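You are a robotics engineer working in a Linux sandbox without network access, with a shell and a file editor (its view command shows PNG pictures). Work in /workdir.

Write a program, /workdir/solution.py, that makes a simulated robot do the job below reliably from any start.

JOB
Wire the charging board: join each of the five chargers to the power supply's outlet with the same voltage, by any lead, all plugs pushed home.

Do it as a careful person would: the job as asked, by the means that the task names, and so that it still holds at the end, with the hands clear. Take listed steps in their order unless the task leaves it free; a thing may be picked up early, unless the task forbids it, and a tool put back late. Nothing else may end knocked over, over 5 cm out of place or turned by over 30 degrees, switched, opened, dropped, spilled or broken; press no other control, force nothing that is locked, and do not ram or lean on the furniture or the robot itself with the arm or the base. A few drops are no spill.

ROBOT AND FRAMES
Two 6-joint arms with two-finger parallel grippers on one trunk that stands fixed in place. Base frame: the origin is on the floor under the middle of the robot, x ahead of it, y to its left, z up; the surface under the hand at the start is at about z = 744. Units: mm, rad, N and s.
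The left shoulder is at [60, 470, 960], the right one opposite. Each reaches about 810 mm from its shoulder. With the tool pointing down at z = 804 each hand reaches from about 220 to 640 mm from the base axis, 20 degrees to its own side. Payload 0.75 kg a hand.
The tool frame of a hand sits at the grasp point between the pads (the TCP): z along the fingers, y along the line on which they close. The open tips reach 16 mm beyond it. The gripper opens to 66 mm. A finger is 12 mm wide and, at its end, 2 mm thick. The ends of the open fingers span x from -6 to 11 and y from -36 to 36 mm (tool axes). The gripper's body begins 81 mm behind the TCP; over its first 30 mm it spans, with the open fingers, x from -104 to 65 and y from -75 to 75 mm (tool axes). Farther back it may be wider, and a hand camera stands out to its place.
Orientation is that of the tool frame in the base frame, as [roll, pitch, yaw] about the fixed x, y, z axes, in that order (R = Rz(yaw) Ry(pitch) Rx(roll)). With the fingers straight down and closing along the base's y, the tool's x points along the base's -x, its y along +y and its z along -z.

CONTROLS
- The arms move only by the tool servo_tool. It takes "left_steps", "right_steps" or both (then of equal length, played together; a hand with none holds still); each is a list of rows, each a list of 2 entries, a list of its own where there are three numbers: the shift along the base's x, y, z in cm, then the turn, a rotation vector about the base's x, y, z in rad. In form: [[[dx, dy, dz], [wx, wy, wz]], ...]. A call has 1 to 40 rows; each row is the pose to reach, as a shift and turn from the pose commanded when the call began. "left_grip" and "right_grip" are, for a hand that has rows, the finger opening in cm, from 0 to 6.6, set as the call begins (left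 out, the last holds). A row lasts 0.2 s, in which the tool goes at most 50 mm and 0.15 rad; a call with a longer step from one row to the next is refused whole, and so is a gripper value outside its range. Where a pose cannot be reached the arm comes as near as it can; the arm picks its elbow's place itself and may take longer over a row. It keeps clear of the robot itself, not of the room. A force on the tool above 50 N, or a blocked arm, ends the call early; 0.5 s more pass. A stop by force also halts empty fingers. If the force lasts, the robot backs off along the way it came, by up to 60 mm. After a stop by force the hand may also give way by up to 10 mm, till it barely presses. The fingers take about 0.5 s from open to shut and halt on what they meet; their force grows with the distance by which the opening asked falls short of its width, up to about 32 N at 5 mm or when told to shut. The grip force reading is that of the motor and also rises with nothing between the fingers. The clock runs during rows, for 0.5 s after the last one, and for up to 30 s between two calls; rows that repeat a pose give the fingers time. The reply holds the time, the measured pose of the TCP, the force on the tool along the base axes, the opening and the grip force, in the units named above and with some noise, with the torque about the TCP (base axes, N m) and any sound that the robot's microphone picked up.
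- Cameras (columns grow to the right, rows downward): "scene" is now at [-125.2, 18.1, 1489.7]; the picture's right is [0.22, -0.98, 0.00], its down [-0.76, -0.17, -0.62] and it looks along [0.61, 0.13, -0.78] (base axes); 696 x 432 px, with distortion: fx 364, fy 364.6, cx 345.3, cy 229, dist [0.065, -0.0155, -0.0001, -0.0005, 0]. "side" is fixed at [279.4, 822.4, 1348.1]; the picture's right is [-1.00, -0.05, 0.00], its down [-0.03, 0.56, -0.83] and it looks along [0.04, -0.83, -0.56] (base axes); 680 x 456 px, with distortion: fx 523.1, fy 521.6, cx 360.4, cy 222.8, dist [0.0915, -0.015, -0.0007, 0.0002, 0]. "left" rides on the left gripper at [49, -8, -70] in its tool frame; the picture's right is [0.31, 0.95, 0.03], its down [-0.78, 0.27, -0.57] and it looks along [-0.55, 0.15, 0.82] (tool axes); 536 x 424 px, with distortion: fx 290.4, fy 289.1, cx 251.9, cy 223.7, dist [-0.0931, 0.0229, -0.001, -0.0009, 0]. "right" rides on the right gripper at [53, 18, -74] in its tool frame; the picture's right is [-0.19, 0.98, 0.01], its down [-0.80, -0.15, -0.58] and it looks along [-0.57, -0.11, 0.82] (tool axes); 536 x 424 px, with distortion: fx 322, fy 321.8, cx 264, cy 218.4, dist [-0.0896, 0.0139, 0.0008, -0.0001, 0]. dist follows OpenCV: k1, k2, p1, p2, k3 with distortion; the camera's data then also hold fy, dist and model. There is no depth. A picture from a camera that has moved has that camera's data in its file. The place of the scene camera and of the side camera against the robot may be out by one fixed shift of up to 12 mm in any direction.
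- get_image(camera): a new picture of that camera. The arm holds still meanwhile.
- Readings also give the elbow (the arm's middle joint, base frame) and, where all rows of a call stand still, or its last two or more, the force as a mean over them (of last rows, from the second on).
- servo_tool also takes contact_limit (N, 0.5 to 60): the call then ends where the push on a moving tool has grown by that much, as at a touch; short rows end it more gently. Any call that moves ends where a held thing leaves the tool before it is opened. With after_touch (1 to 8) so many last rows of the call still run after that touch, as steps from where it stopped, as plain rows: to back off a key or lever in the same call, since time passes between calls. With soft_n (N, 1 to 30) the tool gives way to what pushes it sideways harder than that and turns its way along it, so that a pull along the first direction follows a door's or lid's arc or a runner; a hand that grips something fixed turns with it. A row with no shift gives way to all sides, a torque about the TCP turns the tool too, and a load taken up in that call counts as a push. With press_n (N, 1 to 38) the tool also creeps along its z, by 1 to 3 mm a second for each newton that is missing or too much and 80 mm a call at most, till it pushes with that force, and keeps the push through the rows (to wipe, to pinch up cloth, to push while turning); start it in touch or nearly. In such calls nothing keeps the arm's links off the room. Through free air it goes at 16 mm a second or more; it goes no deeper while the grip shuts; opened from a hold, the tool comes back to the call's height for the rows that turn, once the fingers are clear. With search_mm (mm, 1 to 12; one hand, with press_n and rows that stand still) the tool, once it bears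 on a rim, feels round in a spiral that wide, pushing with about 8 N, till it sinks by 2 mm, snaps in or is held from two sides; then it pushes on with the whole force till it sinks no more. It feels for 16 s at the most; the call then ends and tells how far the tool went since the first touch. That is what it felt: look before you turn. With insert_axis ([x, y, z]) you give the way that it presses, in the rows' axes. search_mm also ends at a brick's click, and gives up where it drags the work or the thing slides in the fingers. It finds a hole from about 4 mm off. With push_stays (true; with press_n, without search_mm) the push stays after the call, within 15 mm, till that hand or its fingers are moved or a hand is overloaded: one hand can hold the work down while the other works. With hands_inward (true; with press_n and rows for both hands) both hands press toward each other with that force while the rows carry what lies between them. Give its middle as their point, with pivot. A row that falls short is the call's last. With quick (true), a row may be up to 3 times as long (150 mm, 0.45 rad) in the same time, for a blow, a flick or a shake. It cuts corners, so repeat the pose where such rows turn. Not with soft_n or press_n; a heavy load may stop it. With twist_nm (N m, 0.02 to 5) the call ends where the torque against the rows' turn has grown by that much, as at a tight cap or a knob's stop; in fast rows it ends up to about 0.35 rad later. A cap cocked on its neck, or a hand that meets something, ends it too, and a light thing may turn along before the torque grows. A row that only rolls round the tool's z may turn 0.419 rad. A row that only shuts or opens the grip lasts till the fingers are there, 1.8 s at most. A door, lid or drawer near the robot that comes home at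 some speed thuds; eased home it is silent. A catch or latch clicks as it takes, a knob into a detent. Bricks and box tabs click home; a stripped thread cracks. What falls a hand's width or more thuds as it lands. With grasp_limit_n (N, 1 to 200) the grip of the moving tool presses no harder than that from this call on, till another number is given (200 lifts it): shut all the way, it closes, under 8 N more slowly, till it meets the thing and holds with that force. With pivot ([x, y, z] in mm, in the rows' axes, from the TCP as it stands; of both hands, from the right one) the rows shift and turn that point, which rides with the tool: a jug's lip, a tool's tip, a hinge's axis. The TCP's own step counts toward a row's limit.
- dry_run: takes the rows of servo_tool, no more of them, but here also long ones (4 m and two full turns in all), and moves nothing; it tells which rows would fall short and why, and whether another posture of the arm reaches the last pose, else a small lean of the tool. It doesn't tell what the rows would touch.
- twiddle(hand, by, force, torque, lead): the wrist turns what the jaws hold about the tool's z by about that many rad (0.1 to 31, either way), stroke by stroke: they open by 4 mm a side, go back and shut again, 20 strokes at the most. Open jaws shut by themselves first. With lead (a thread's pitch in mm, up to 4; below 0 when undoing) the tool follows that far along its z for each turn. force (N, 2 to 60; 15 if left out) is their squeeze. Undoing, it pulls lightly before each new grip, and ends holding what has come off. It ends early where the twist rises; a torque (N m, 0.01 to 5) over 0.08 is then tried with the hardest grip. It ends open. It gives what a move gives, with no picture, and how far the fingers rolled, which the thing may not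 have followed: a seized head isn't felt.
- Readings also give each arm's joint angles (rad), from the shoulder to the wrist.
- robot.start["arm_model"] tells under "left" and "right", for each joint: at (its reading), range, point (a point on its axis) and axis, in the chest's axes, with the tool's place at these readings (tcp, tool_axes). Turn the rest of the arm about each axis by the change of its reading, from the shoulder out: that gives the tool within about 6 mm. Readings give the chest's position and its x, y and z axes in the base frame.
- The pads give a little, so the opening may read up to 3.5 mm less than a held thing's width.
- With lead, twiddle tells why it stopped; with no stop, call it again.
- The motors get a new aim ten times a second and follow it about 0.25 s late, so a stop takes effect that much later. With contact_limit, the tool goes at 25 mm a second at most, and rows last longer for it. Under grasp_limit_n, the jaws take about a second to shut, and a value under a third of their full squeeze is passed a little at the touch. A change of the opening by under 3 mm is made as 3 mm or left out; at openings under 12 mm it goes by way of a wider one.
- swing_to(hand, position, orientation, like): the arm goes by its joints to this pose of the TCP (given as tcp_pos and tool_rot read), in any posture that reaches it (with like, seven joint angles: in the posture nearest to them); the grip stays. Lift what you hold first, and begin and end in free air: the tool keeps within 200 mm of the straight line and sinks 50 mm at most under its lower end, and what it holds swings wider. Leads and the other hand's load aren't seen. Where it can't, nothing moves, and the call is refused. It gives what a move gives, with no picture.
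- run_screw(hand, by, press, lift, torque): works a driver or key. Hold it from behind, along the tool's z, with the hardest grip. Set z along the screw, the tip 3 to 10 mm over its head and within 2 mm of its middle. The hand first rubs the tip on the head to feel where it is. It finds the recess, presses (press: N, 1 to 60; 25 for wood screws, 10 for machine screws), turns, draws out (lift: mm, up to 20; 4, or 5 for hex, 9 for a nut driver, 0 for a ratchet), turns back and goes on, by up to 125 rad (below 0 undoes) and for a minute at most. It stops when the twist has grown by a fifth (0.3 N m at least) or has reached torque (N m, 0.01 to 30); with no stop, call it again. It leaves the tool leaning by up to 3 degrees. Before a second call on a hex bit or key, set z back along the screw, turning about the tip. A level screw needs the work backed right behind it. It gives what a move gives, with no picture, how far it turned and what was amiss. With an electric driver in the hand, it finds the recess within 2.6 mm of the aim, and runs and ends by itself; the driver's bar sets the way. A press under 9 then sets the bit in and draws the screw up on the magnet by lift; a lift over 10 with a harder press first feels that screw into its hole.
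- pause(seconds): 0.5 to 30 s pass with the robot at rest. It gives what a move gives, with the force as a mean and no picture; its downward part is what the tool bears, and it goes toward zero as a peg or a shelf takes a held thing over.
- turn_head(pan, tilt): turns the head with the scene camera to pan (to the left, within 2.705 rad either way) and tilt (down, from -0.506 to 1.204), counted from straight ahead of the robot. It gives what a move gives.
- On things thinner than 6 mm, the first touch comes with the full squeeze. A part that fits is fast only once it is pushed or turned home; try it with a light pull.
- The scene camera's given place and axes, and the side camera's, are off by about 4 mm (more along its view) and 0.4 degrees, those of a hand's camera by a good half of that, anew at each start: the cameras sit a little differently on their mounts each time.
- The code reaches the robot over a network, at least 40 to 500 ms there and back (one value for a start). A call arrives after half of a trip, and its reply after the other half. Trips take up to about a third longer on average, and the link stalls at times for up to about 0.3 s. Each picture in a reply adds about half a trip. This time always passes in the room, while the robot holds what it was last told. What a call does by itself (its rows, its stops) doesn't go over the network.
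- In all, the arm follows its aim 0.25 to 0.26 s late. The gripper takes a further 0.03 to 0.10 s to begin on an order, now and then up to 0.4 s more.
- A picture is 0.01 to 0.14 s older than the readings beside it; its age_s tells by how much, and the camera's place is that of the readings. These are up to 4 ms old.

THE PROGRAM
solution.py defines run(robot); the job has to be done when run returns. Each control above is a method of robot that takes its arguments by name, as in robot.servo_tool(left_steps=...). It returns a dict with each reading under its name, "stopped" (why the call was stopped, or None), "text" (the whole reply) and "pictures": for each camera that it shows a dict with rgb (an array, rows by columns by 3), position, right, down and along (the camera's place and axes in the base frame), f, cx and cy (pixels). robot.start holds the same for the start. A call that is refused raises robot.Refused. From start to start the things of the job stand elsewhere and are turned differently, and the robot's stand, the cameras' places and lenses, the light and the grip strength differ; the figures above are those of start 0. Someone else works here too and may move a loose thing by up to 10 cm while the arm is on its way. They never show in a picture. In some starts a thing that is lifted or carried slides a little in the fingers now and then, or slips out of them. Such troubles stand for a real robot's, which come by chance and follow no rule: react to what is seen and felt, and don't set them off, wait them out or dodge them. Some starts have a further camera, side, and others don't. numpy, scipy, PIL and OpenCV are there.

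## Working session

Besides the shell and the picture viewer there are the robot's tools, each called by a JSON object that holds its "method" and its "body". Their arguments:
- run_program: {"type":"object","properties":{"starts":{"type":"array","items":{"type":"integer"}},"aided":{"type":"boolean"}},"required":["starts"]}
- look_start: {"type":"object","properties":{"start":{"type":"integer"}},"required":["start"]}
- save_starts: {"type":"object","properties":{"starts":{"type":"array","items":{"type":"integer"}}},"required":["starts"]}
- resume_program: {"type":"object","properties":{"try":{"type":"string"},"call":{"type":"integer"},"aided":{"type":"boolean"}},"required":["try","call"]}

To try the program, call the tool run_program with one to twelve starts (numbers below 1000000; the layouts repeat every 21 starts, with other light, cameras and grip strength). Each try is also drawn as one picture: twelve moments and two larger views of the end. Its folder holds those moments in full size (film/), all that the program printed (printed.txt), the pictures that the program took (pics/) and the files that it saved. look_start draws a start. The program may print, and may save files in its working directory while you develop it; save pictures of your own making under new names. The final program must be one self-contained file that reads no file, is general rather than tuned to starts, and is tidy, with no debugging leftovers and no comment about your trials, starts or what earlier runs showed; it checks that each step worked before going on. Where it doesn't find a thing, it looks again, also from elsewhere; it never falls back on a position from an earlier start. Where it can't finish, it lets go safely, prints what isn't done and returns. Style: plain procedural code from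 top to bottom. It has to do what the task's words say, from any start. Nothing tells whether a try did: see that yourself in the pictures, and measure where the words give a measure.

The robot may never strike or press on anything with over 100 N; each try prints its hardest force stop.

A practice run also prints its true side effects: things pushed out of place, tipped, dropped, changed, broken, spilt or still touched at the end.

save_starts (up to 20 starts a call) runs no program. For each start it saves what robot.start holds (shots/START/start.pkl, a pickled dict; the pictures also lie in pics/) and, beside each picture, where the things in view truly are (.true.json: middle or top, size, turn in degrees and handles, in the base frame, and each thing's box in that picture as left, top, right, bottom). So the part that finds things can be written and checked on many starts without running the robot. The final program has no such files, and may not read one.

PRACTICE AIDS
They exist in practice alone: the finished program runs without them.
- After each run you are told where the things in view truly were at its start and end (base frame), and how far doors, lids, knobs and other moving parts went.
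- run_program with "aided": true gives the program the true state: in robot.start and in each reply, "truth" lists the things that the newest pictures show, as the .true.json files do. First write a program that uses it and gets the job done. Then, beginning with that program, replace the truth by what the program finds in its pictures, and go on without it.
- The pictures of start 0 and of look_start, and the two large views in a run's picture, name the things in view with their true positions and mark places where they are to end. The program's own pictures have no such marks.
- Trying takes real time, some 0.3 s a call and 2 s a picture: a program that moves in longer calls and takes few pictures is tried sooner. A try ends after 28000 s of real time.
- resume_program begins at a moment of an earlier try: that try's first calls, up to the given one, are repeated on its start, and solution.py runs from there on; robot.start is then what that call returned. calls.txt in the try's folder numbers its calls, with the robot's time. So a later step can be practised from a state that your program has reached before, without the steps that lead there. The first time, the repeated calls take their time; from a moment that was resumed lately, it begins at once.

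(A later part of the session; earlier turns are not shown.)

```bash
cd /workdir && cat > nt.sh <<'E'
#!/bin/bash
sed -e 's/REPLY servo_tool//; s/stopped in row [0-9]* ([a-z]* hand)://; s/the [a-z]* tool went since the first touch/went/; s/it sank and bears again, or is held from two sides[^'"'"']*/sank/; s/  */ /g; s/ [0-9]*s\]/]/' $1/notes.txt | cut -c1-${2:-170}
E
chmod +x nt.sh; ./nt.sh runs/012_start0 | head -75; echo; ./nt.sh runs/012_start13 | head -48
```

```text
[47] board [519.21 60.57 783.17 -0.02 1. ] shift [ 7.51 -4.08 0. ] [12, 9, 5, 4, 8, 8, 11, 11, 3, 11, 3, 5, 7, 7, 10, 11, 7]
[48] ---- PLUG white to 0 [270.79 -29.4 97.4 ] yaw 1.57 score 1.04
[55] fit 0.72 moved [ 2.12 5.43 -0.31] dyaw -0.01 pitch -0.00
[55] hold left direct True behind 1 room [12. 12.] lean 0.40 roll 0.00 flip 0 merit -0.01
[60] closed 9.90 [ 2.96 -0. 12.71] lateral -0.40 [-1.3 -1.27 8.52]
[70] front [-0.66 0.38 4.07] 9.90 [ 0.1 -2. -3.7]
[72] ['heard: snap', ' sank', 'went: [9.0, 1.3, -3.3]']
[72] pushed [ 0.18 -0.15 -8.7 ] 9.90 [-14.65 3.72 1.45]
[76] SEATED 0
[79] ---- PLUG white to 4 [-113.08 -29.4 86.72] yaw -1.40 score 1.04
[86] fit 0.72 moved [-7.28 2.74 1. ] dyaw -0.02 pitch 0.01
[86] hold left direct True behind 1 room [10. 12.] lean 0.40 roll 0.00 flip 0 merit -0.17
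[92] closed 9.90 [ 4.63 -0. 11.13] lateral -1.73 [-7. 8.5 3.12]
[102] front [ 0.38 -1.32 5.05] 9.90 [ 2. -0.7 -3. ]
[104] ['went: [0.8, 2.6, 7.5]']
[104] pushed [-8.29 17.46 -0.11] 9.90 [-16. 2.12 -0.9 ]
[111] front [ 5.79 -3.09 0.26] 9.90 [ 4.1 -4.7 -3.5]
[113] ['heard: snap', ' sank', 'went: [8.8, -1.9, -1.2]']
[113] pushed [-0.19 0.87 -8.25] 10.10 [-18.99 13. 2.94]
[117] SEATED 4
[120] ---- PLUG yellow to 8 [-277.44 -29.4 105.86] yaw -1.92 score 0.89
[128] fit 0.95 moved [-9.63 2.06 -0.52] dyaw -0.11 pitch 0.00
[128] hold right direct True behind 1 room [12. 12.] lean 0.40 roll -0.15 flip 0 merit -0.35
[136] closed 9.90 [ 3.67 -0. 14.27] lateral -0.18 [-5.1 -5.09 6.41]
[145] front [0.09 0.39 3.36] 9.90 [-1.2 -0.8 -2.6]
[147] ['went: [0.4, 0.8, -3.7]']
[147] pushed [ 5.11 1.83 -1.13] 9.90 [-14.71 -0.38 0.72]
[154] front [ 0.39 -0.04 5.17] 9.90 [-5.4 -5.1 1.6]
[156] ['heard: snap', ' sank', 'went: [7.1, 0.2, 0.4]']
[156] pushed [ 0.81 -1.17 -9.62] 9.90 [-15.96 -8.57 7.22]
[160] SEATED 8
[163] ---- PLUG yellow to 3 [113.51 -29.4 54.66] yaw 1.05 score 0.92
[170] fit 0.98 moved [0.33 3.98 0.16] dyaw 0.08 pitch 0.00
[170] hold left direct True behind 1 room [12. 12.] lean 0.55 roll 0.00 flip 0 merit -0.17
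[176] closed 9.90 [ 3.64 0. 12.76] lateral 1.63 [-4.79 4.01 5.2 ]
[187] front [-0.99 0.24 3.92] 9.90 [ 5.3 -7.2 -4.5]
[189] ['went: [0.0, -2.2, -3.3]']
[189] pushed [-12. 3.93 -0.53] 9.90 [-14.12 0.86 -0.38]
[196] front [-0.12 0.08 5.58] 9.90 [ 0.2 1.8 -0.5]
[198] [' sank', 'went: [8.0, 8.6, 0.9]']
[198] pushed [ 0.05 -0.56 -6.88] 9.90 [-14.96 0.29 -1.55]
[200] lay at [ 70. -29.4 70. ] 0
[210] ---- PLUG yellow to 3 [ 71.27 -29.4 67.93] yaw 0.87 score 0.90
[217] fit 0.94 moved [-2.62 3.25 1.12] dyaw -0.09 pitch -0.01
[217] hold left direct False behind 30 room [12. 12.] lean 0.40 roll 0.00 flip 0 merit 0.00
[223] closed 2.00 [-23.7 0. 22.78] lateral 1.62 [-1.61 2.54 2.49]
[226] lay at [100. -29.4 70. ] 0
[235] ---- PLUG yellow to 3 [ 97.27 -29.4 68.38] yaw 0.87 score 0.88
[242] fit 0.94 moved [-1.27 3.78 1.74] dyaw -0.12 pitch -0.04
[242] hold left direct True behind -1.50 room [ 2.5 12. ] lean 0.40 roll 0.00 flip 0 merit 0.00
[251] closed 10.10 [ 6.83 0. 13.44] lateral 3.26 [-0.82 1.74 3.26]
[261] front [-1.26 1.72 3.53] 9.90 [ 7. -8.3 -4. ]
[263] ['went: [3.2, 4.2, -4.2]']
[263] pushed [-0.37 2.61 -4.58] 9.90 [-16.06 1.76 0.69]
[270] front [2.07 1.07 3.9 ] 9.90 [-5.4 4.4 1.3]
[272] [' the force on the tool passed its limit at 50 N (the readings are ', 'went: [5.1, 5.5, 6.2]']
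[272] pushed [-0.01 2.43 -5.04] 9.90 [-15.79 2.4 0.19]
[274] lay at [ 70. -29.4 70. ] 0
[284] ---- PLUG yellow to 3 [ 65.24 -29.4 69.82] yaw 0.70 score 0.92
[291] fit 0.94 moved [-2.97 3.77 1.67] dyaw -0.00 pitch -0.04
[291] hold left direct False behind 30 room [12. 12.] lean 0.40 roll -0.00 flip 0 merit 0.00
[297] closed 1.70 [-23.95 0. 21.99] lateral 1.35 [-4.62 6.49 3.92]
[300] lay at [100. -29.4 70. ] 0
[310] ---- PLUG yellow to 3 [ 97.27 -29.4 68.38] yaw 0.70 score 0.87
[317] fit 0.96 moved [-3.75 3.49 3.02] dyaw -0.08 pitch -0.26
[317] hold left direct False behind 30 room [12. 12.] lean 0.40 roll 0.00 flip 0 merit 0.00
[324] closed 0.90 [-23.09 0. 20.69] lateral 0.64 [-1.24 2.41 3.99]
[330] ---- PLUG blue to 9 [-133.19 -29.4 92.37] yaw -0.87 score 1.03
[337] fit 0.92 moved [-5.55 3.85 -0.9 ] dyaw -0.08 pitch 0.01
[337] hold right direct True behind 1 room [12. 12.] lean 0.40 roll 0.00 flip 0 merit -0.19
[343] closed 9.90 [ 3.51 0. 13.5 ] lateral 0.13 [-3.78 -5.16 6.05]
[353] front [ 0.4 -0.43 4.59] 9.90 [-2.3 -0.3 -3.2]
[355] [' sank', 'went: [7.6, -2.1, -3.3]']
[355] pushed [ 0.52 -0.4 -7.37] 9.90 [-15.07 -1.38 1.55]
[359] front [0.15 0.52 3.64] 9.90 [-5. -2.3 1.8]

[47] board [540.95 -35.77 781.47 -0.06 1. ] shift [-0.07 -6.99 0. ] [10, 9, 4, 6, 8, 12, 10, 8, 7, 13, 8, 5, 5, 7, 9, 11, 10, 5]
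[48] ---- PLUG blue to 0 [211.15 -29.52 129.96] yaw 1.05 score 1.02
[55] fit 0.92 moved [-4.16 -1.74 0.12] dyaw 0.13 pitch -0.00
[55] hold left direct False behind 30 room [12. 12.] lean 0.40 roll -0.00 flip 0 merit 0.00
[60] closed 3.80 [-22.06 0. 24.45] lateral 0.11 [-1.69 1.3 0.51]
[63] lay at [220. -29.52 85. ] 0
[73] ---- PLUG blue to 0 [222.44 -29.52 78.57] yaw 1.05 score 1.00
[80] fit 0.91 moved [-6.12 -3.44 0.97] dyaw 0.09 pitch -0.02
[80] hold left direct True behind 1 room [12. 12.] lean 0.40 roll -0.00 flip 0 merit 0.00
[85] closed 10.10 [ 3.5 -0. 12.19] lateral -0.57 [-1.04 0.47 1.13]
[95] front [ 0.94 -1.56 5.21] 10.10 [-0.4 0.5 -3.5]
[97] ['went: [14.8, -1.7, -6.2]']
[97] pushed [ -2.3 -3.6 -13.56] 9.90 [-17.42 5.94 1.83]
[99] [' the force on the tool passed its limit at 64 N (the readings are ']
[104] front [-1.05 1.42 2.67] 10.10 [ 2. -1.6 1. ]
[106] ['went: [0.3, -0.8, -1.0]']
[106] pushed [ -0.99 -4.07 -14.03] 10.10 [-16.17 2.75 1.77]
[108] [' the force on the tool passed its limit at 50 N (the readings are ']
[108] lay at [265. -29.52 100. ] 0
[118] ---- PLUG blue to 0 [271.96 -29.52 87.74] yaw 0.87 score 1.07
[125] fit 0.92 moved [-11.21 -5.78 4.45] dyaw 0.12 pitch 0.12
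[125] hold left direct True behind 6 room [12. 12.] lean 0.40 roll 0.00 flip 0 merit 0.00
[131] closed 10.10 [-2.55 -0. 13.69] lateral -0.06 [-0.51 0.58 2.15]
[141] front [ 1.24 -1.49 5.11] 10.10 [ 0.7 0.2 -3.1]
[143] ['went: [3.8, -0.7, 4.3]']
[143] pushed [-2. 6.53 -2.61] 10.10 [-16.26 5.13 -0.49]
[150] front [ 0.27 -1.23 4.45] 10.10 [ 3.3 -2.6 -0.2]
[152] [' the force on the tool passed its limit at 51 N (the readings are ', 'went: [16.3, -6.0, -0.5]']
[152] pushed [ -3.55 -5.41 -18.87] 10.10 [-15.94 5.8 0.74]
[154] lay at [250. -29.52 145. ] 0
[164] ---- PLUG blue to 0 [263.81 -29.52 121.29] yaw 0.87 score 1.04
[171] fit 0.92 moved [-7.42 -2.72 1.66] dyaw -0.08 pitch -0.02
[171] hold left direct False behind 38 room [12. 12.] lean 0.40 roll 0.00 flip 0 merit 0.00
[177] closed 1.70 [-21.74 -0. 22.05] lateral 1.16 [-0.28 1.17 5.05]
[180] lay at [220. -29.52 100. ] 0
[190] ---- PLUG blue to 0 [223.93 -29.52 86.68] yaw 0.70 score 1.02
[197] fit 0.91 moved [-8.05 -2.92 2.07] dyaw 0.02 pitch -0.04
[197] hold left direct False behind 30 room [12. 12.] lean 0.40 roll 0.00 flip 0 merit 0.00
[202] closed 1.70 [-20.13 -0. 21.12] lateral -0.11 [-1.81 1.55 0.29]
[205] lay at [175. -29.52 115. ] 0
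[215] ---- PLUG blue to 0 [189.83 -29.52 118.58] yaw 1.22 score 1.00
[222] fit 0.92 moved [-3.91 -1.17 0.64] dyaw 0.07 pitch -0.01
[222] hold left direct True behind 1 room [12. 12.] lean 0.40 roll -0.00 flip 0 merit 0.00
[227] closed 10.10 [ 3.29 -0. 12.73] lateral -0.20 [ 0.79 -1.98 7.38]
[237] front [-0.41 0.43 4.03] 10.10 [-1.4 1.6 -3.5]
[239] ['went: [2.9, -0.4, 2.5]']
[239] pushed [-2.14 5.84 -1.19] 10.10 [-15.68 4.69 1.49]
[245] front [-0.06 0.04 3.44] 10.10 [-5.9 4.3 2. ]
```

```bash
cd /workdir && ls && wc -l src/*.py && cat src/p1.py
```

```text
A.pkl
D0.pkl
P.pkl
S40.pkl
__pycache__
b1.py
c1.py
c2.py
d1.py
d2.py
d3.py
e1.py
e2.py
e3.py
e4.py
e5.py
e6.py
e7.py
e8.py
e9.py
f1.py
f2.py
g1.py
g2.py
g3.py
g4.py
g5.py
g6.py
g7.py
g8.py
geo.py
k1.py
ld.py
lg.py
lib0.py
lib1.py
libx.py
mk.sh
mont.py
nt.sh
pics
runs
shots
solution.py
src
start0
v
   31 src/dev.py
   17 src/devt.py
  338 src/p1.py
  305 src/p2.py
  184 src/p3.py
  365 src/p4.py
 1240 total
"""Wire the charging board: join each charger to the supply's outlet of the same voltage.

Lengths are in mm and angles in rad. A pose is a place and a rotation matrix. The board's own
coordinates are: along the row of sockets (to the left), up from it, and out of the faces.
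"""
import itertools
from types import SimpleNamespace

import cv2
import numpy as np
from scipy import ndimage, optimize
from scipy.spatial.transform import Rotation

UP = np.array([0.0, 0.0, 1.0])

# The arm: its links, the play that friction leaves between a joint and its aim, and how far
# joint zeros, joint gains, the shoulder's place and the tool's place may be from the readings.
LINKS = np.array([[0, 0, 0], [59.55, 0, 300], [0, 0, 300], [0, 0, 0], [0, 0, 0], [0, 0, 199.8]])
PLAY = np.array([0.004, 0.010, 0.006, 0.002, 0.002, 0.002])
USUAL_JOINTS = np.array([0.8, 0.5, 1.6, -0.5, 0.7, 1.3])
ARM_SPREAD = np.array([0.02, 0.01, 0.01, 0.05, 0.025, 0.05] + [0.007] * 3 + [0.002] * 3
                      + [1.5] * 3 + [1.0] * 3)

# The outline of a finger's end as the hand camera sees it (tool frame, y from the inner face).
FINGER = np.array([[-17.3, 4.33, -28.7], [-1.37, 0, 16.3], [8.35, 0, 16.3], [8.35, 2.45, 16.3],
                   [13.27, 12.6, -7.7]])
FINGERTIP = np.array([3.5, 0, 16.3])


# ---------------------------------------------------------------- geometry and pictures

def unit(v):
    return v / np.linalg.norm(v, axis=-1, keepdims=True)


def turn(vector):
    return cv2.Rodrigues(np.asarray(vector, float))[0]


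def heading(yaw):
    return np.array([np.cos(yaw), np.sin(yaw), 0.0])


def wrapped(angle):
    return (angle + np.pi) % (2 * np.pi) - np.pi


def hand_rotation(yaw, lean, roll=0.0):
    """Fingers down, leaning forward along yaw, then rolled about that level direction."""
    return Rotation.from_euler("ZXY", [yaw, roll, -lean]).as_matrix() @ np.diag([-1.0, 1, -1])


def camera_from(picture):
    axes = np.array([picture["right"], picture["down"], picture["along"]], float).T
    return SimpleNamespace(
        place=np.array(picture["position"], float), axes=Rotation.from_matrix(axes).as_matrix(),
        focus=np.array([picture["f"], picture.get("fy", picture["f"])], float),
        middle=np.array([picture["cx"], picture["cy"]], float),
        dist=np.array(picture.get("dist", np.zeros(5)), float),
        rgb=np.asarray(picture["rgb"], np.uint8))


def changed(thing, **fields):
    return SimpleNamespace(**{**vars(thing), **fields})


def project(camera, points):
    """Pixels of points; those behind the camera or far outside its view land off the picture."""
    seen = (points - camera.place) @ camera.axes
    depth = np.maximum(seen[..., 2], 1e-3)
    x, y = seen[..., 0] / depth, seen[..., 1] / depth
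    x, y = np.clip(x, -5, 5), np.clip(y, -5, 5)
    k1, k2, p1, p2, k3 = camera.dist
    r2 = np.minimum(x * x + y * y, 3)
    gain = 1 + r2 * (k1 + r2 * (k2 + r2 * k3))
    bent = np.stack([x * gain + 2 * p1 * x * y + p2 * (r2 + 2 * x * x),
                     y * gain + 2 * p2 * x * y + p1 * (r2 + 2 * y * y)], -1)
    return bent * camera.focus + camera.middle


def sample(image, pixels, outside=0.0):
    """The image at a two-dimensional array of pixel places."""
    return cv2.remap(np.asarray(image, np.float32), pixels.astype(np.float32), None,
                     cv2.INTER_LINEAR, borderValue=(outside,) * 3)


def colours_at(camera, points):
    return sample(camera.rgb, project(camera, points))


def grid(*ranges):
    return np.meshgrid(*[np.arange(*r) for r in ranges], indexing="ij")


def peak(values):
    """Index of the largest value to a fraction; nan where it lies at an end."""
    k = int(np.argmax(values))
    if not 0 < k < len(values) - 1:
        return np.nan
    before, top, after = values[k - 1:k + 2]
    return k + 0.5 * (before - after) / (before - 2 * top + after - 1e-9)


def climb(score, start, steps):
    """The nearest maximum of score, and its value there."""
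    count = len(start)
    best = optimize.minimize(
        lambda v: -score(start + v * steps), np.zeros(count), method="Nelder-Mead",
        options=dict(initial_simplex=np.vstack([np.zeros(count), np.eye(count)]),
                     xatol=0.03, fatol=1e-3, maxfev=400))
    return start + best.x * steps, -best.fun


# ---------------------------------------------------------------- the arms

def forward(arm, joints):
    """Tool pose at these joint angles, and the Jacobian of its place."""
    place, rotation = arm.shoulder, np.eye(3)
    axes, pivots = [], []
    for k, angle in enumerate(joints):
        axis = -arm.side * UP if k in (0, 3, 5) else np.array([0.0, 1, 0])
        axes.append(rotation @ axis)
        pivots.append(place)
        rotation = rotation @ turn(axis * angle)
        place = place + rotation @ LINKS[k]
    return place, rotation, np.cross(axes, place - np.array(pivots)).T


def inverse(arm, place, rotation):
    """Joint angles for a tool pose; out of reach the arm comes out stretched."""
    wrist = place - rotation @ LINKS[5] - arm.shoulder
    upper, fore = np.linalg.norm(LINKS[1]), LINKS[2, 2]
    span = np.clip(np.linalg.norm(wrist), 50, upper + fore - 0.01)
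    crook = np.arctan2(LINKS[1, 0], LINKS[1, 2])
    waist = np.arctan2(wrist[1], wrist[0])
    shoulder = (np.arctan2(np.hypot(*wrist[:2]), wrist[2]) - crook
                - np.arccos((upper ** 2 + span ** 2 - fore ** 2) / (2 * upper * span)))
    elbow = np.arccos((span ** 2 - upper ** 2 - fore ** 2) / (2 * upper * fore)) + crook
    rest = (turn(UP * waist) @ turn([0, shoulder + elbow, 0])).T @ rotation
    return np.array([-arm.side * waist, shoulder, elbow,
                     -arm.side * np.arctan2(rest[1, 2], rest[0, 2]),
                     np.arccos(np.clip(rest[2, 2], -1, 1)),
                     -arm.side * np.arctan2(rest[2, 1], -rest[2, 0])])


def true_pose(arm, joints=None, error=None):
    """Where the tool really is at these readings (the present ones if left out)."""
    joints = arm.joints if joints is None else joints
    error = arm.error if error is None else error
    place, rotation, _ = forward(arm, joints + error[:6] + error[6:12] * (joints - USUAL_JOINTS))
    return place + error[12:15] + rotation @ error[15:], rotation


def joints_for(arm, place, rotation):
    """The readings at which the tool really has this pose."""
    error = arm.error
    joints = inverse(arm, place - error[12:15] - rotation @ error[15:], rotation) - error[:6]
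    return joints - error[6:12] * (joints - USUAL_JOINTS)


def ease(arm, place, rotation):
    """How far a pose is from a stretched elbow, a straight wrist and the joints' ends."""
    q = joints_for(arm, place, rotation)
    return min(q[2] - 0.5, 2.8 - q[2], 1.19 - q[1], 2.6 - abs(q[3]), q[4] - 0.2, 2.05 - q[4],
               2.95 - abs(q[5]))


def take_readings(arm, reply):
    joints = np.delete(np.array(reply[arm.name + "_joint angles"], float), 2)
    place, _, jacobian = forward(arm, joints)
    arm.joints = joints + np.linalg.pinv(jacobian) @ (reply[arm.name + "_tcp_pos"] - place)
    arm.opening = reply[arm.name + "_opening"]
    arm.force = np.array(reply.get(arm.name + "_mean force", reply[arm.name + "_ft_force"]))
    arm.stopped = reply["stopped"]


def new_arm(robot, name, side):
    shoulder = np.array(robot.start["arm_model"][name]["point"][1], float)
    arm = SimpleNamespace(name=name, side=side, shoulder=shoulder + robot.start["chest position"],
                          error=np.zeros(len(ARM_SPREAD)), lead=np.zeros(6), parked=False)
    take_readings(arm, robot.start)
    pictures = robot.start["pictures"]
    if name not in pictures:
        pictures = robot.get_image(camera=name)["pictures"]
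    camera = camera_from(pictures[name])
    place, rotation, _ = forward(arm, arm.joints)
    arm.told_mount = rotation.T @ (camera.place - place), rotation.T @ camera.axes
    arm.mount = arm.told_mount
    return arm


def send(robot, arm, aims, grip=None, **options):
    """Lead the motors' aim, which stands at joints + lead, through these joint angles."""
    last = arm.joints + arm.lead
    for first in range(0, len(aims), 40):
        origin, facing, _ = forward(arm, last)
        rows = []
        for last in aims[first:first + 40]:
            place, rotation, _ = forward(arm, last)
            rows.append([((place - origin) / 10).tolist(),
                         Rotation.from_matrix(rotation @ facing.T).as_rotvec().tolist()])
        options[arm.name + "_steps"] = rows
        if grip is not None:
            options[arm.name + "_grip"] = grip / 10
        reply = robot.servo_tool(**options)
        take_readings(arm, reply)
        if arm.stopped:
            break
    arm.lead = np.zeros(6) if arm.stopped else last - arm.joints
    return reply


def straight_path(arm, goal, step):
    """Joint angles that take the tool along a line while the wrist's joints turn evenly."""
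    begin, end = forward(arm, arm.joints)[0], forward(arm, goal)[0]
    count = int(max(np.linalg.norm(end - begin) / step, abs(goal - arm.joints).max() / 0.16)) + 1
    while True:
        path = [arm.joints]
        for share in np.arange(1, count + 1) / count:
            joints = arm.joints + share * (goal - arm.joints)
            for _ in range(4):
                place, _, jacobian = forward(arm, joints)
                big = jacobian[:, :3]
                joints[:3] += np.linalg.solve(big.T @ big + 300 * np.eye(3),
                                              big.T @ (begin + share * (end - begin) - place))
                joints[2] = max(joints[2], min(0.45, goal[2]))
            path.append(joints)
        turns = Rotation.from_matrix([forward(arm, joints)[1] for joints in path])
        if (turns[1:] * turns[:-1].inv()).magnitude().max() < 0.105 or count > 150:
        count += 1 + count // 5


def move(robot, arm, place, rotation, grip=None, step=30.0, **options):
    """One move through free air, each joint aimed ahead by what its friction holds back."""
    path = straight_path(arm, joints_for(arm, place, rotation), step)
    lead, aims = arm.lead, []
    for before, joints in zip(path, path[1:]):
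        lead = np.clip(lead + PLAY * (joints - before) / 0.0008, -PLAY, PLAY)
        aims.append(joints + lead)
    reply = send(robot, arm, aims, grip, **options)
    arm.lead = np.zeros(6) if arm.stopped else lead
    arm.parked = False
    return reply


def settle(robot, arm, target, rotation, point, tolerance, tries=5, **options):
    """Bring a point of the tool frame to the target, correcting by the readings."""
    for _ in range(tries):
        move(robot, arm, target - rotation @ point, rotation, **options)
        place, facing = true_pose(arm)
        if np.linalg.norm(place + facing @ point - target) < tolerance:
            return True
    return False


def set_grip(robot, arm, opening):
    lead = arm.lead
    send(robot, arm, [arm.joints + lead] * 3, opening)
    arm.lead = lead


def rise(robot, arm, height, **options):
    place, rotation = true_pose(arm)
    if place[2] < height - 10:
        move(robot, arm, np.r_[place[:2], height], rotation, **options)


def park(robot, arm):
    """Take the hand up and aside, out of the scene camera's view and the other arm's way."""
    if not arm.parked:
        rise(robot, arm, 900)
        move(robot, arm, np.array([330, 520.0 * arm.side, 1020]), hand_rotation(0, 0.15), step=36)
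        arm.parked = True


def seen_from(view, place, rotation, mount):
    return changed(view, place=place + rotation @ mount[0], axes=rotation @ mount[1])


def hand_view(robot, arm):
    """A picture from the hand, with the camera where it really is."""
    view = camera_from(robot.get_image(camera=arm.name)["pictures"][arm.name])
    rotation = view.axes @ arm.told_mount[1].T
    view.joints = inverse(arm, view.place - rotation @ arm.told_mount[0], rotation)
    view.arm, view.opening = arm, arm.opening
    return placed(view)


def placed(view, error=None):
    return seen_from(view, *true_pose(view.arm, view.joints, error), view.arm.mount)


def in_tool_frame(view):
    return seen_from(view, np.zeros(3), np.eye(3), view.arm.mount)


def finger_mask(view):
    """1 in those pixels of a hand picture that the fingers do not hide."""
    mask = np.ones(view.rgb.shape[:2], np.float32)
    corners = np.vstack([FINGER, [[-27, 6, -55], [-27, 30, -55], [20, 4, -35], [20, 30, -35],
                                  [14, 18, -11], [0, 20, -11]]])
    for side in (-1, 1):
        points = (corners + [0, view.opening / 2, 0]) * [1, side, 1]
        hull = cv2.convexHull(np.round(project(in_tool_frame(view), points)).astype(np.int32))
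        cv2.fillConvexPoly(mask, hull, 0)
    return cv2.erode(mask, np.ones((3, 3)))


def find_mount(arm, views):
    """Find the camera's place on the hand from the outline of the open fingers."""
    light = np.max([view.rgb.max(2) for view in views], 0).astype(np.float32)
    light = np.sqrt(cv2.GaussianBlur(light, (0, 0), 0.7))
    camera = in_tool_frame(views[0])
    points, normals = [], []
    for side, (a, b) in itertools.product((-1, 1), ((0, 1), (1, 2), (3, 4))):
        corners = (FINGER + [0, views[0].opening / 2, 0]) * [1, side, 1]
        along = np.linspace(corners[a], corners[b], 22)[2:-2]
        tangent = unit(np.gradient(project(camera, along), axis=0))
        points.append(along)
        normals.append(tangent[:, ::-1] * [side, -side])
    points, normals = np.vstack(points), np.vstack(normals)

    def contrast(pixels, width):
        step = sample(light, pixels + width * normals) - sample(light, pixels - width * normals)
        return np.tanh(step / 5).mean(1)

    def shifted(v):
        return changed(camera, place=camera.place + v[:3], axes=turn(v[3:]) @ camera.axes)

    shifts = np.stack(grid(*[(-9, 9.1, 0.75)] * 3), -1).reshape(-1, 1, 3)
    rough = shifts[contrast(project(camera, points - shifts), 2.5).argmax(), 0]
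    fine, _ = climb(lambda v: 100 * contrast(project(shifted(v), points[None]), 1.0)[0]
                    - 0.1 * np.sum((v[3:] / 0.004) ** 2),
                    np.r_[rough, 0, 0, 0], np.array([0.4] * 3 + [0.002] * 3))
    arm.mount = shifted(fine).place, shifted(fine).axes
```

```bash
cd /workdir && cat src/p2.py
```

```text
# ---------------------------------------------------------------- the board

# The board's make at size 1: six boxes in a row, of which the third is the supply. It only
# guides the search. The board's pose, the boxes' size and places, and the labels are measured.
BOX_PLACES = np.array([252, 161, 0, -151, -226.6, -302.4])
BOX_HALF_WIDTHS = [28, 28, 94, 28, 28, 28]
BOX_COLOURS = np.array([[1, 0.78, 0.12], [0.48, 0.65, 0.38], [0.33, 0.36, 0.4], [1.2, 1.2, 1.15],
                        [0.18, 0.38, 0.7], [0.9, 0.22, 0.2]])
WOOD_COLOUR = [0.85, 0.65, 0.42]
BOX_OF_SOCKET = np.array([0, 1, 2, 2, 2, 2, 2, 3, 4, 5])
SOCKET_IN_BOX = 37.4 * np.array([0, 0, 2, 1, 0, -1, -2, 0, 0, 0])
CHARGERS, OUTLETS = [0, 1, 7, 8, 9], [2, 3, 4, 5, 6]
SOCKET_HEIGHT, LABEL_RISE, ROUGH_TABLE = 35.0, 19.6, 742.0

# A board is x, y, z and yaw of the supply's middle outlet, the size, and each box's shift.
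BOARD_SPREAD = np.array([15, 12, 8, 0.02, 0.04] + [1.0] * 6)


def on_board(board, along, up=0.0, out=0.0):
    along, up, out = (v[..., None] for v in np.broadcast_arrays(along, up, out))
    return board[:3] + along * heading(board[3] + np.pi / 2) + up * UP - out * heading(board[3])


def board_coordinates(board, points):
    offset = points - board[:3]
    return offset @ heading(board[3] + np.pi / 2), offset @ UP, -offset @ heading(board[3])


def socket_row(board):
    return (BOX_PLACES + board[5:])[BOX_OF_SOCKET] + SOCKET_IN_BOX * board[4]


def scene_view(robot):
    return camera_from(robot.get_image(camera="scene")["pictures"]["scene"])


def spot_board(camera, height):
    """Find the board in a scene picture, given its sockets' height; None if it isn't seen."""
    x, y = grid((200, 800, 4.0), (-700, 700, 4.0))
    above = colours_at(camera, np.stack([x, y, x * 0 + height + 20], -1))
    table = np.median(above[(x > 280) & (x < 420) & (abs(y) < 200)], 0) + 1
    hue, saturation, value = cv2.split(cv2.cvtColor(above / table, cv2.COLOR_RGB2HSV))
    blobs = {}
    for box, middle, width, least in ((0, 48, 14, 0.5), (1, 105, 40, 0.18), (4, 214, 22, 0.4),
                                      (5, 2, 16, 0.45)):
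        match = (abs((hue - middle + 180) % 360 - 180) < width) & (saturation > least)
        blobs[box] = np.sqrt(abs(cv2.blur(np.float32(match & (value > 0.3)), (14, 24))))
    yaws = np.radians(np.arange(-25, 26))
    votes = np.array([sum(ndimage.shift(blob, -heading(yaw + np.pi / 2)[:2] * BOX_PLACES[box] / 4,
                                        order=0) for box, blob in blobs.items()) for yaw in yaws])
    k, row, column = np.unravel_index(votes.argmax(), votes.shape)

    def board_at(v):
        return np.r_[v[0], v[1], height, v[2], 1.03, np.zeros(6)]

    up, along = grid((32, -34, -1.5), (300, -350, -1.5))
    front = np.zeros(up.shape + (3,), np.float32) + np.float32(WOOD_COLOUR)
    for place, half, colour in zip(BOX_PLACES, BOX_HALF_WIDTHS, BOX_COLOURS):
        front[(abs(along - place) < half * 1.03) & (up > -18.5)] = colour
    for place in socket_row(board_at(np.zeros(3))):
        front[(abs(along - place) < 16.5) & (abs(up - 20) < 8.5)] = 1.0
    front = cv2.GaussianBlur(front, (0, 0), 1.3)
    front = unit((front - front.mean((0, 1))).ravel())

    def likeness(v):
        seen = colours_at(camera, on_board(board_at(v), along, up)) / table
        seen = (seen - seen.mean((0, 1))).ravel()
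        return seen @ front / (np.linalg.norm(seen) + 1e-6)

    rough = max((np.array([x[row, column] + back, y[row, column], yaws[k] + skew])
                 for back in range(-70, 1, 5) for skew in (-0.03, 0, 0.03)), key=likeness)
    best, score = climb(likeness, rough, np.array([4, 4, 0.015]))
    return board_at(best) if score > 0.5 else None


def find_board(robot):
    """Look for the board with the head, and leave the head turned to the work."""
    for pan, tilt in ((0, 0.95), (0.35, 0.85), (-0.35, 0.85), (0, 0.7)):
        robot.turn_head(pan=pan, tilt=tilt)
        board = spot_board(scene_view(robot), ROUGH_TABLE + SOCKET_HEIGHT)
        if board is not None:
            return board
    return None


def hole_contrast(grey, pitch):
    """How much darker a socket-sized disc is than its ring: on average, and on the worst side."""
    down, right = grid(*[(-5, 5.01, pitch)] * 2)
    radius, angle = np.hypot(down, right), np.arctan2(down, right)
    disc = np.clip((2.7 - radius) / pitch + 0.5, 0, 1) * (0.3 + radius / 2.7)
    ring = np.exp(-((radius - 3.45) / 0.35) ** 2)
    arcs = [ring * (np.cos(angle - k * np.pi / 3) > 0.8) for k in range(6)]
    steps = [cv2.filter2D(np.log(grey + 12), -1, arc / arc.sum() - disc / disc.sum())
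             for arc in arcs]
    return np.mean(steps, 0), np.min(steps, 0)


def rough_marks(view, board, doubt):
    """Spot holes with writing over them, and tell by their spacing which sockets they are."""
    up, along = grid((90, -70, -0.5), (330, -380, -0.5))
    points = on_board(board, along, up)
    grey = colours_at(view, points).mean(2)
    paper = cv2.morphologyEx(grey, cv2.MORPH_CLOSE, np.ones((11, 11)))
    ink = (paper - grey) / (paper + 40)
    writing = 2 * (cv2.blur(ink, (45, 23)) - cv2.blur(ink, (45, 47)))
    writing = np.roll(cv2.dilate(writing, np.ones((9, 1))), 40, 0)
    mean, worst = hole_contrast(grey, 0.5)
    score = np.clip(writing / 0.15, 0, 1) * np.tanh(np.maximum(worst, 0) / 0.1)
    score *= np.linalg.norm(points - view.place, axis=-1) < 340
    tops = (score * mean == ndimage.maximum_filter(score * mean, 45)) & (score > 0.15)
    spots, weights = along[tops] + 1j * up[tops], np.sqrt(score[tops])
    row, best, marks = socket_row(board), 1.5, []
    for a, b in itertools.permutations(range(len(spots)), 2):
        for first, second in itertools.combinations(range(len(row)), 2):
            stretch = (spots[a] - spots[b]) / (row[first] - row[second])
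            if abs(stretch - 1) > 0.25:
                continue
            misses = abs((spots[a] + stretch * (row - row[first]))[:, None] - spots)
            fits = weights * np.maximum(1 - (misses / 7) ** 2, 0)
            total = (fits.max(1).sum() - abs(stretch - 1) ** 2 / 0.06
                     - abs(spots[a] + spots[b] - row[first] - row[second]) ** 2 / (4 * doubt) ** 2)
            if total > best:
                best = total
                marks = [(k, 0, project(view, points[tops][fits[k].argmax()]))
                         for k in range(len(row)) if fits[k].max() > 0.25]
    return marks


def face_patch(view, board, socket):
    """The face round a socket at four cells a mm of size 1: coordinates, points and colours."""
    up, along = grid((36, -12, -0.25), (24, -24, -0.25))
    points = on_board(board, socket_row(board)[socket] + along * board[4], up * board[4])
    return up, along, points, colours_at(view, points)


def find_hole(view, board, socket, doubt):
    """Where the picture shows a socket's hole on the face; None if it doesn't."""
    up, along, points, colours = face_patch(view, board, socket)
    mean, worst = hole_contrast(colours.mean(2), 0.25)
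    likely = (np.hypot(up, along) < doubt) & (worst > 0.04) & (worst > 0.4 * mean)
    if not likely.any():
        return None
    i, j = np.unravel_index((mean * likely).argmax(), mean.shape)
    down, right = peak(mean[i - 1:i + 2, j]) - 1, peak(mean[i, j - 1:j + 2]) - 1
    if np.isnan(down + right):
        return None
    return (points[i, j] + down * (points[1, 0] - points[0, 0])
            + right * (points[0, 1] - points[0, 0]))


def find_label(view, board, socket):
    """Where the picture shows the middle of a socket's label; None without its four edges."""
    up, along, _, colours = face_patch(view, board, socket)
    up = up - LABEL_RISE
    white = cv2.GaussianBlur(colours.min(2), (0, 0), 1.5)
    white /= np.percentile(white[(abs(up) < 8) & (abs(along) < 15)], 90) + 10
    middle = []
    for image, across, beside, half, span in ((white.T, along[0], up[:, 0], 16, 4.5),
                                              (white, up[:, 0], along[0], 8.5, 11)):
        slope = np.median(np.gradient(image, axis=0)[:, abs(beside) < span], axis=1)
        edges = []
        for side in (1, -1):
            near = abs(across - side * half) < 2.5
            if (side * slope[near]).max() < 0.02:
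                return None
            edges.append(across[near][0] - 0.25 * peak(side * slope[near]))
        if not abs(edges[0] - edges[1] - 2 * half) < 1.3:
            return None
        middle.append(np.mean(edges) * board[4])
    return on_board(board, socket_row(board)[socket] + middle[0], LABEL_RISE * board[4] + middle[1])


def exact_marks(view, board):
    """Pixels of the holes (kind 0) and labels (kind 1) that lie close to where they should."""
    marks, free = [], cv2.erode(finger_mask(view), np.ones((11, 11)), borderValue=0)
    for socket, place in enumerate(on_board(board, socket_row(board))):
        sight = place - view.place
        if np.linalg.norm(sight) > 320 or unit(sight) @ heading(board[3]) < 0.45:
            continue
        found = find_hole(view, board, socket, 3.5), find_label(view, board, socket)
        for kind, point in enumerate(found):
            if point is not None and sample(free, project(view, point[None, None]))[0, 0] > 0.9:
                marks.append((socket, kind, project(view, point)))
    return marks


def mark_misses(view, board, error):
    sockets, kinds, pixels = (np.array(column) for column in zip(*view.marks))
    points = on_board(board, socket_row(board)[sockets], LABEL_RISE * board[4] * kinds, -0.2 * kinds)
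    return (project(placed(view, error), points) - pixels).ravel()


def adjust(job):
    """Fit the board and both arms' errors to all the marks that the hand cameras have seen."""
    size, each = len(BOARD_SPREAD), len(ARM_SPREAD)
    spread = np.r_[BOARD_SPREAD, ARM_SPREAD, ARM_SPREAD]
    prior = np.r_[job.first_board, np.zeros(2 * each)]
    state = np.concatenate([job.board] + [arm.error for arm in job.arms])
    for sweep in range(4):
        normal, slope = np.eye(len(state)), (state - prior) / spread
        for view in (view for view in job.views if view.marks):
            used = np.r_[:size, np.arange(each) + size + each * (view.arm is job.arms[1])]
            trials = state[used] + np.vstack([0 * used, np.diag(spread[used]) * 1e-3])
            misses = np.array([mark_misses(view, v[:size], v[size:]) for v in trials])
            miss, jacobian = misses[0], (misses[1:] - misses[0]).T / 1e-3
            shake = jacobian[:, size:size + 6] / ARM_SPREAD[:6] * 0.0012
            noise = np.full(len(miss), view.noise ** 2)
            weight = np.linalg.inv(np.diag(noise) + shake @ shake.T)
            if sweep > 1:
                weight = np.linalg.inv(np.diag(noise + (noise * (weight @ miss)) ** 2)
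                                       + shake @ shake.T)
            normal[np.ix_(used, used)] += jacobian.T @ weight @ jacobian
            slope[used] += jacobian.T @ weight @ miss
        state = state - spread * np.linalg.solve(normal, slope)
    job.board, job.arms[0].error, job.arms[1].error = np.split(state, [size, size + each])


def survey_pose(job, arm, along, distance):
    """A pose that shows this part of the row past the fingertips, unlike the earlier ones."""
    target = on_board(job.board, along, 12.0)
    earlier = [view.joints for view in job.views if view.arm is arm]
    best, pose = -np.inf, None
    for yaw, lean, roll in itertools.product((-0.45, -0.2, 0, 0.25), (0.5, 0.65, 0.8),
                                             (-0.55, -0.3, 0, 0.25)):
        rotation = hand_rotation(job.board[3] + yaw * arm.side, lean, roll * arm.side)
        place = target - rotation @ (np.array([-0.27, 0, 0.96]) * distance + arm.mount[0])
        if ease(arm, place, rotation) < 0.1 or place[2] < job.board[2] + 65:
            continue
        joints = joints_for(arm, place, rotation)
        novelty = min((np.linalg.norm((joints - q) * [2, 1, 1, 1, 2, 1]) for q in earlier), default=0)
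        merit = novelty - 1.2 * abs(yaw) - 0.8 * abs(roll) + lean
        if merit > best:
            best, pose = merit, (place, rotation)
    return pose


def survey(robot, job, arm, stations):
    """Look along the board with one hand, to measure both the board and that arm's errors."""
    for along, distance in stations:
        pose = survey_pose(job, arm, along, distance)
        if pose is None:
            continue
        if arm.parked:
            move(robot, arm, pose[0] + 50 * UP, pose[1], grip=66, step=36)
        move(robot, arm, *pose, grip=66)
        view = hand_view(robot, arm)
        known = sum(len(other.marks) for other in job.views if other.arm is arm)
        view.marks, view.noise = rough_marks(view, job.board, 10 if known > 12 else 22), 1.0
        job.views.append(view)
        adjust(job)
        view.marks, view.noise = exact_marks(placed(view), job.board), 0.15
        adjust(job)
    park(robot, arm)


def label_picture(job, socket):
    """The writing on a socket's label, from the picture that shows all of it largest."""
    up, along = grid((7.5, -7.6, -0.25), (14.5, -14.6, -0.25))
    size = job.board[4]
    points = on_board(job.board, socket_row(job.board)[socket] + along * size, (LABEL_RISE + up) * size)
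    best, writing = 200, None
    for view in job.views:
        pixels = project(placed(view), points)
        area = cv2.contourArea(np.float32([pixels[0, 0], pixels[0, -1], pixels[-1, -1], pixels[-1, 0]]))
        if len(view.marks) > 2 and area > best and sample(finger_mask(view), pixels).min() > 0.5:
            best, writing = area, cv2.GaussianBlur(sample(view.rgb, pixels).mean(2), (0, 0), 2)
    return writing


def pair_sockets(labels):
    """Pair each charger with the outlet whose label shows the same voltage."""
    likeness = np.array([[cv2.matchTemplate(labels[charger], labels[outlet][4:-4, 5:-5],
                                            cv2.TM_CCOEFF_NORMED).max()
                          for outlet in OUTLETS] for charger in CHARGERS])
    return [(CHARGERS[a], OUTLETS[b]) for a, b in zip(*optimize.linear_sum_assignment(-likeness))
            if likeness[a, b] > 0.8]


def measure_board(robot, job):
    """Survey the board from both hands until every label is read; tells whether that worked."""
    left, right = job.arms
    for shift in (0, 25, -25):
        job.views, job.board = [], job.first_board
        for arm in job.arms:
            arm.error, arm.mount = np.zeros(len(ARM_SPREAD)), arm.told_mount
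        for arm, places in ((left, (110, 60, 215, 190, 120, 40, 0, -60, -150)),
                            (right, (-110, -60, -255, -215, -130, -40, 0, 60, 140))):
            distances = (220, 195, 170, 185, 160, 170, 160, 175, 175)
            survey(robot, job, arm, zip(np.add(places, shift), distances))
            views = [view for view in job.views if view.arm is arm]
            if views:
                find_mount(arm, views)
                adjust(job)
        for view in job.views:
            view.marks = exact_marks(placed(view), job.board)
        adjust(job)
        labels = [label_picture(job, socket) for socket in range(len(BOX_OF_SOCKET))]
        good = [sum(len(view.marks) > 3 for view in job.views if view.arm is arm) for arm in job.arms]
        if min(good) >= 3 and all(label is not None for label in labels):
            job.pairs = pair_sockets(labels)
            if len(job.pairs) == len(CHARGERS):
                return True
    return False
```

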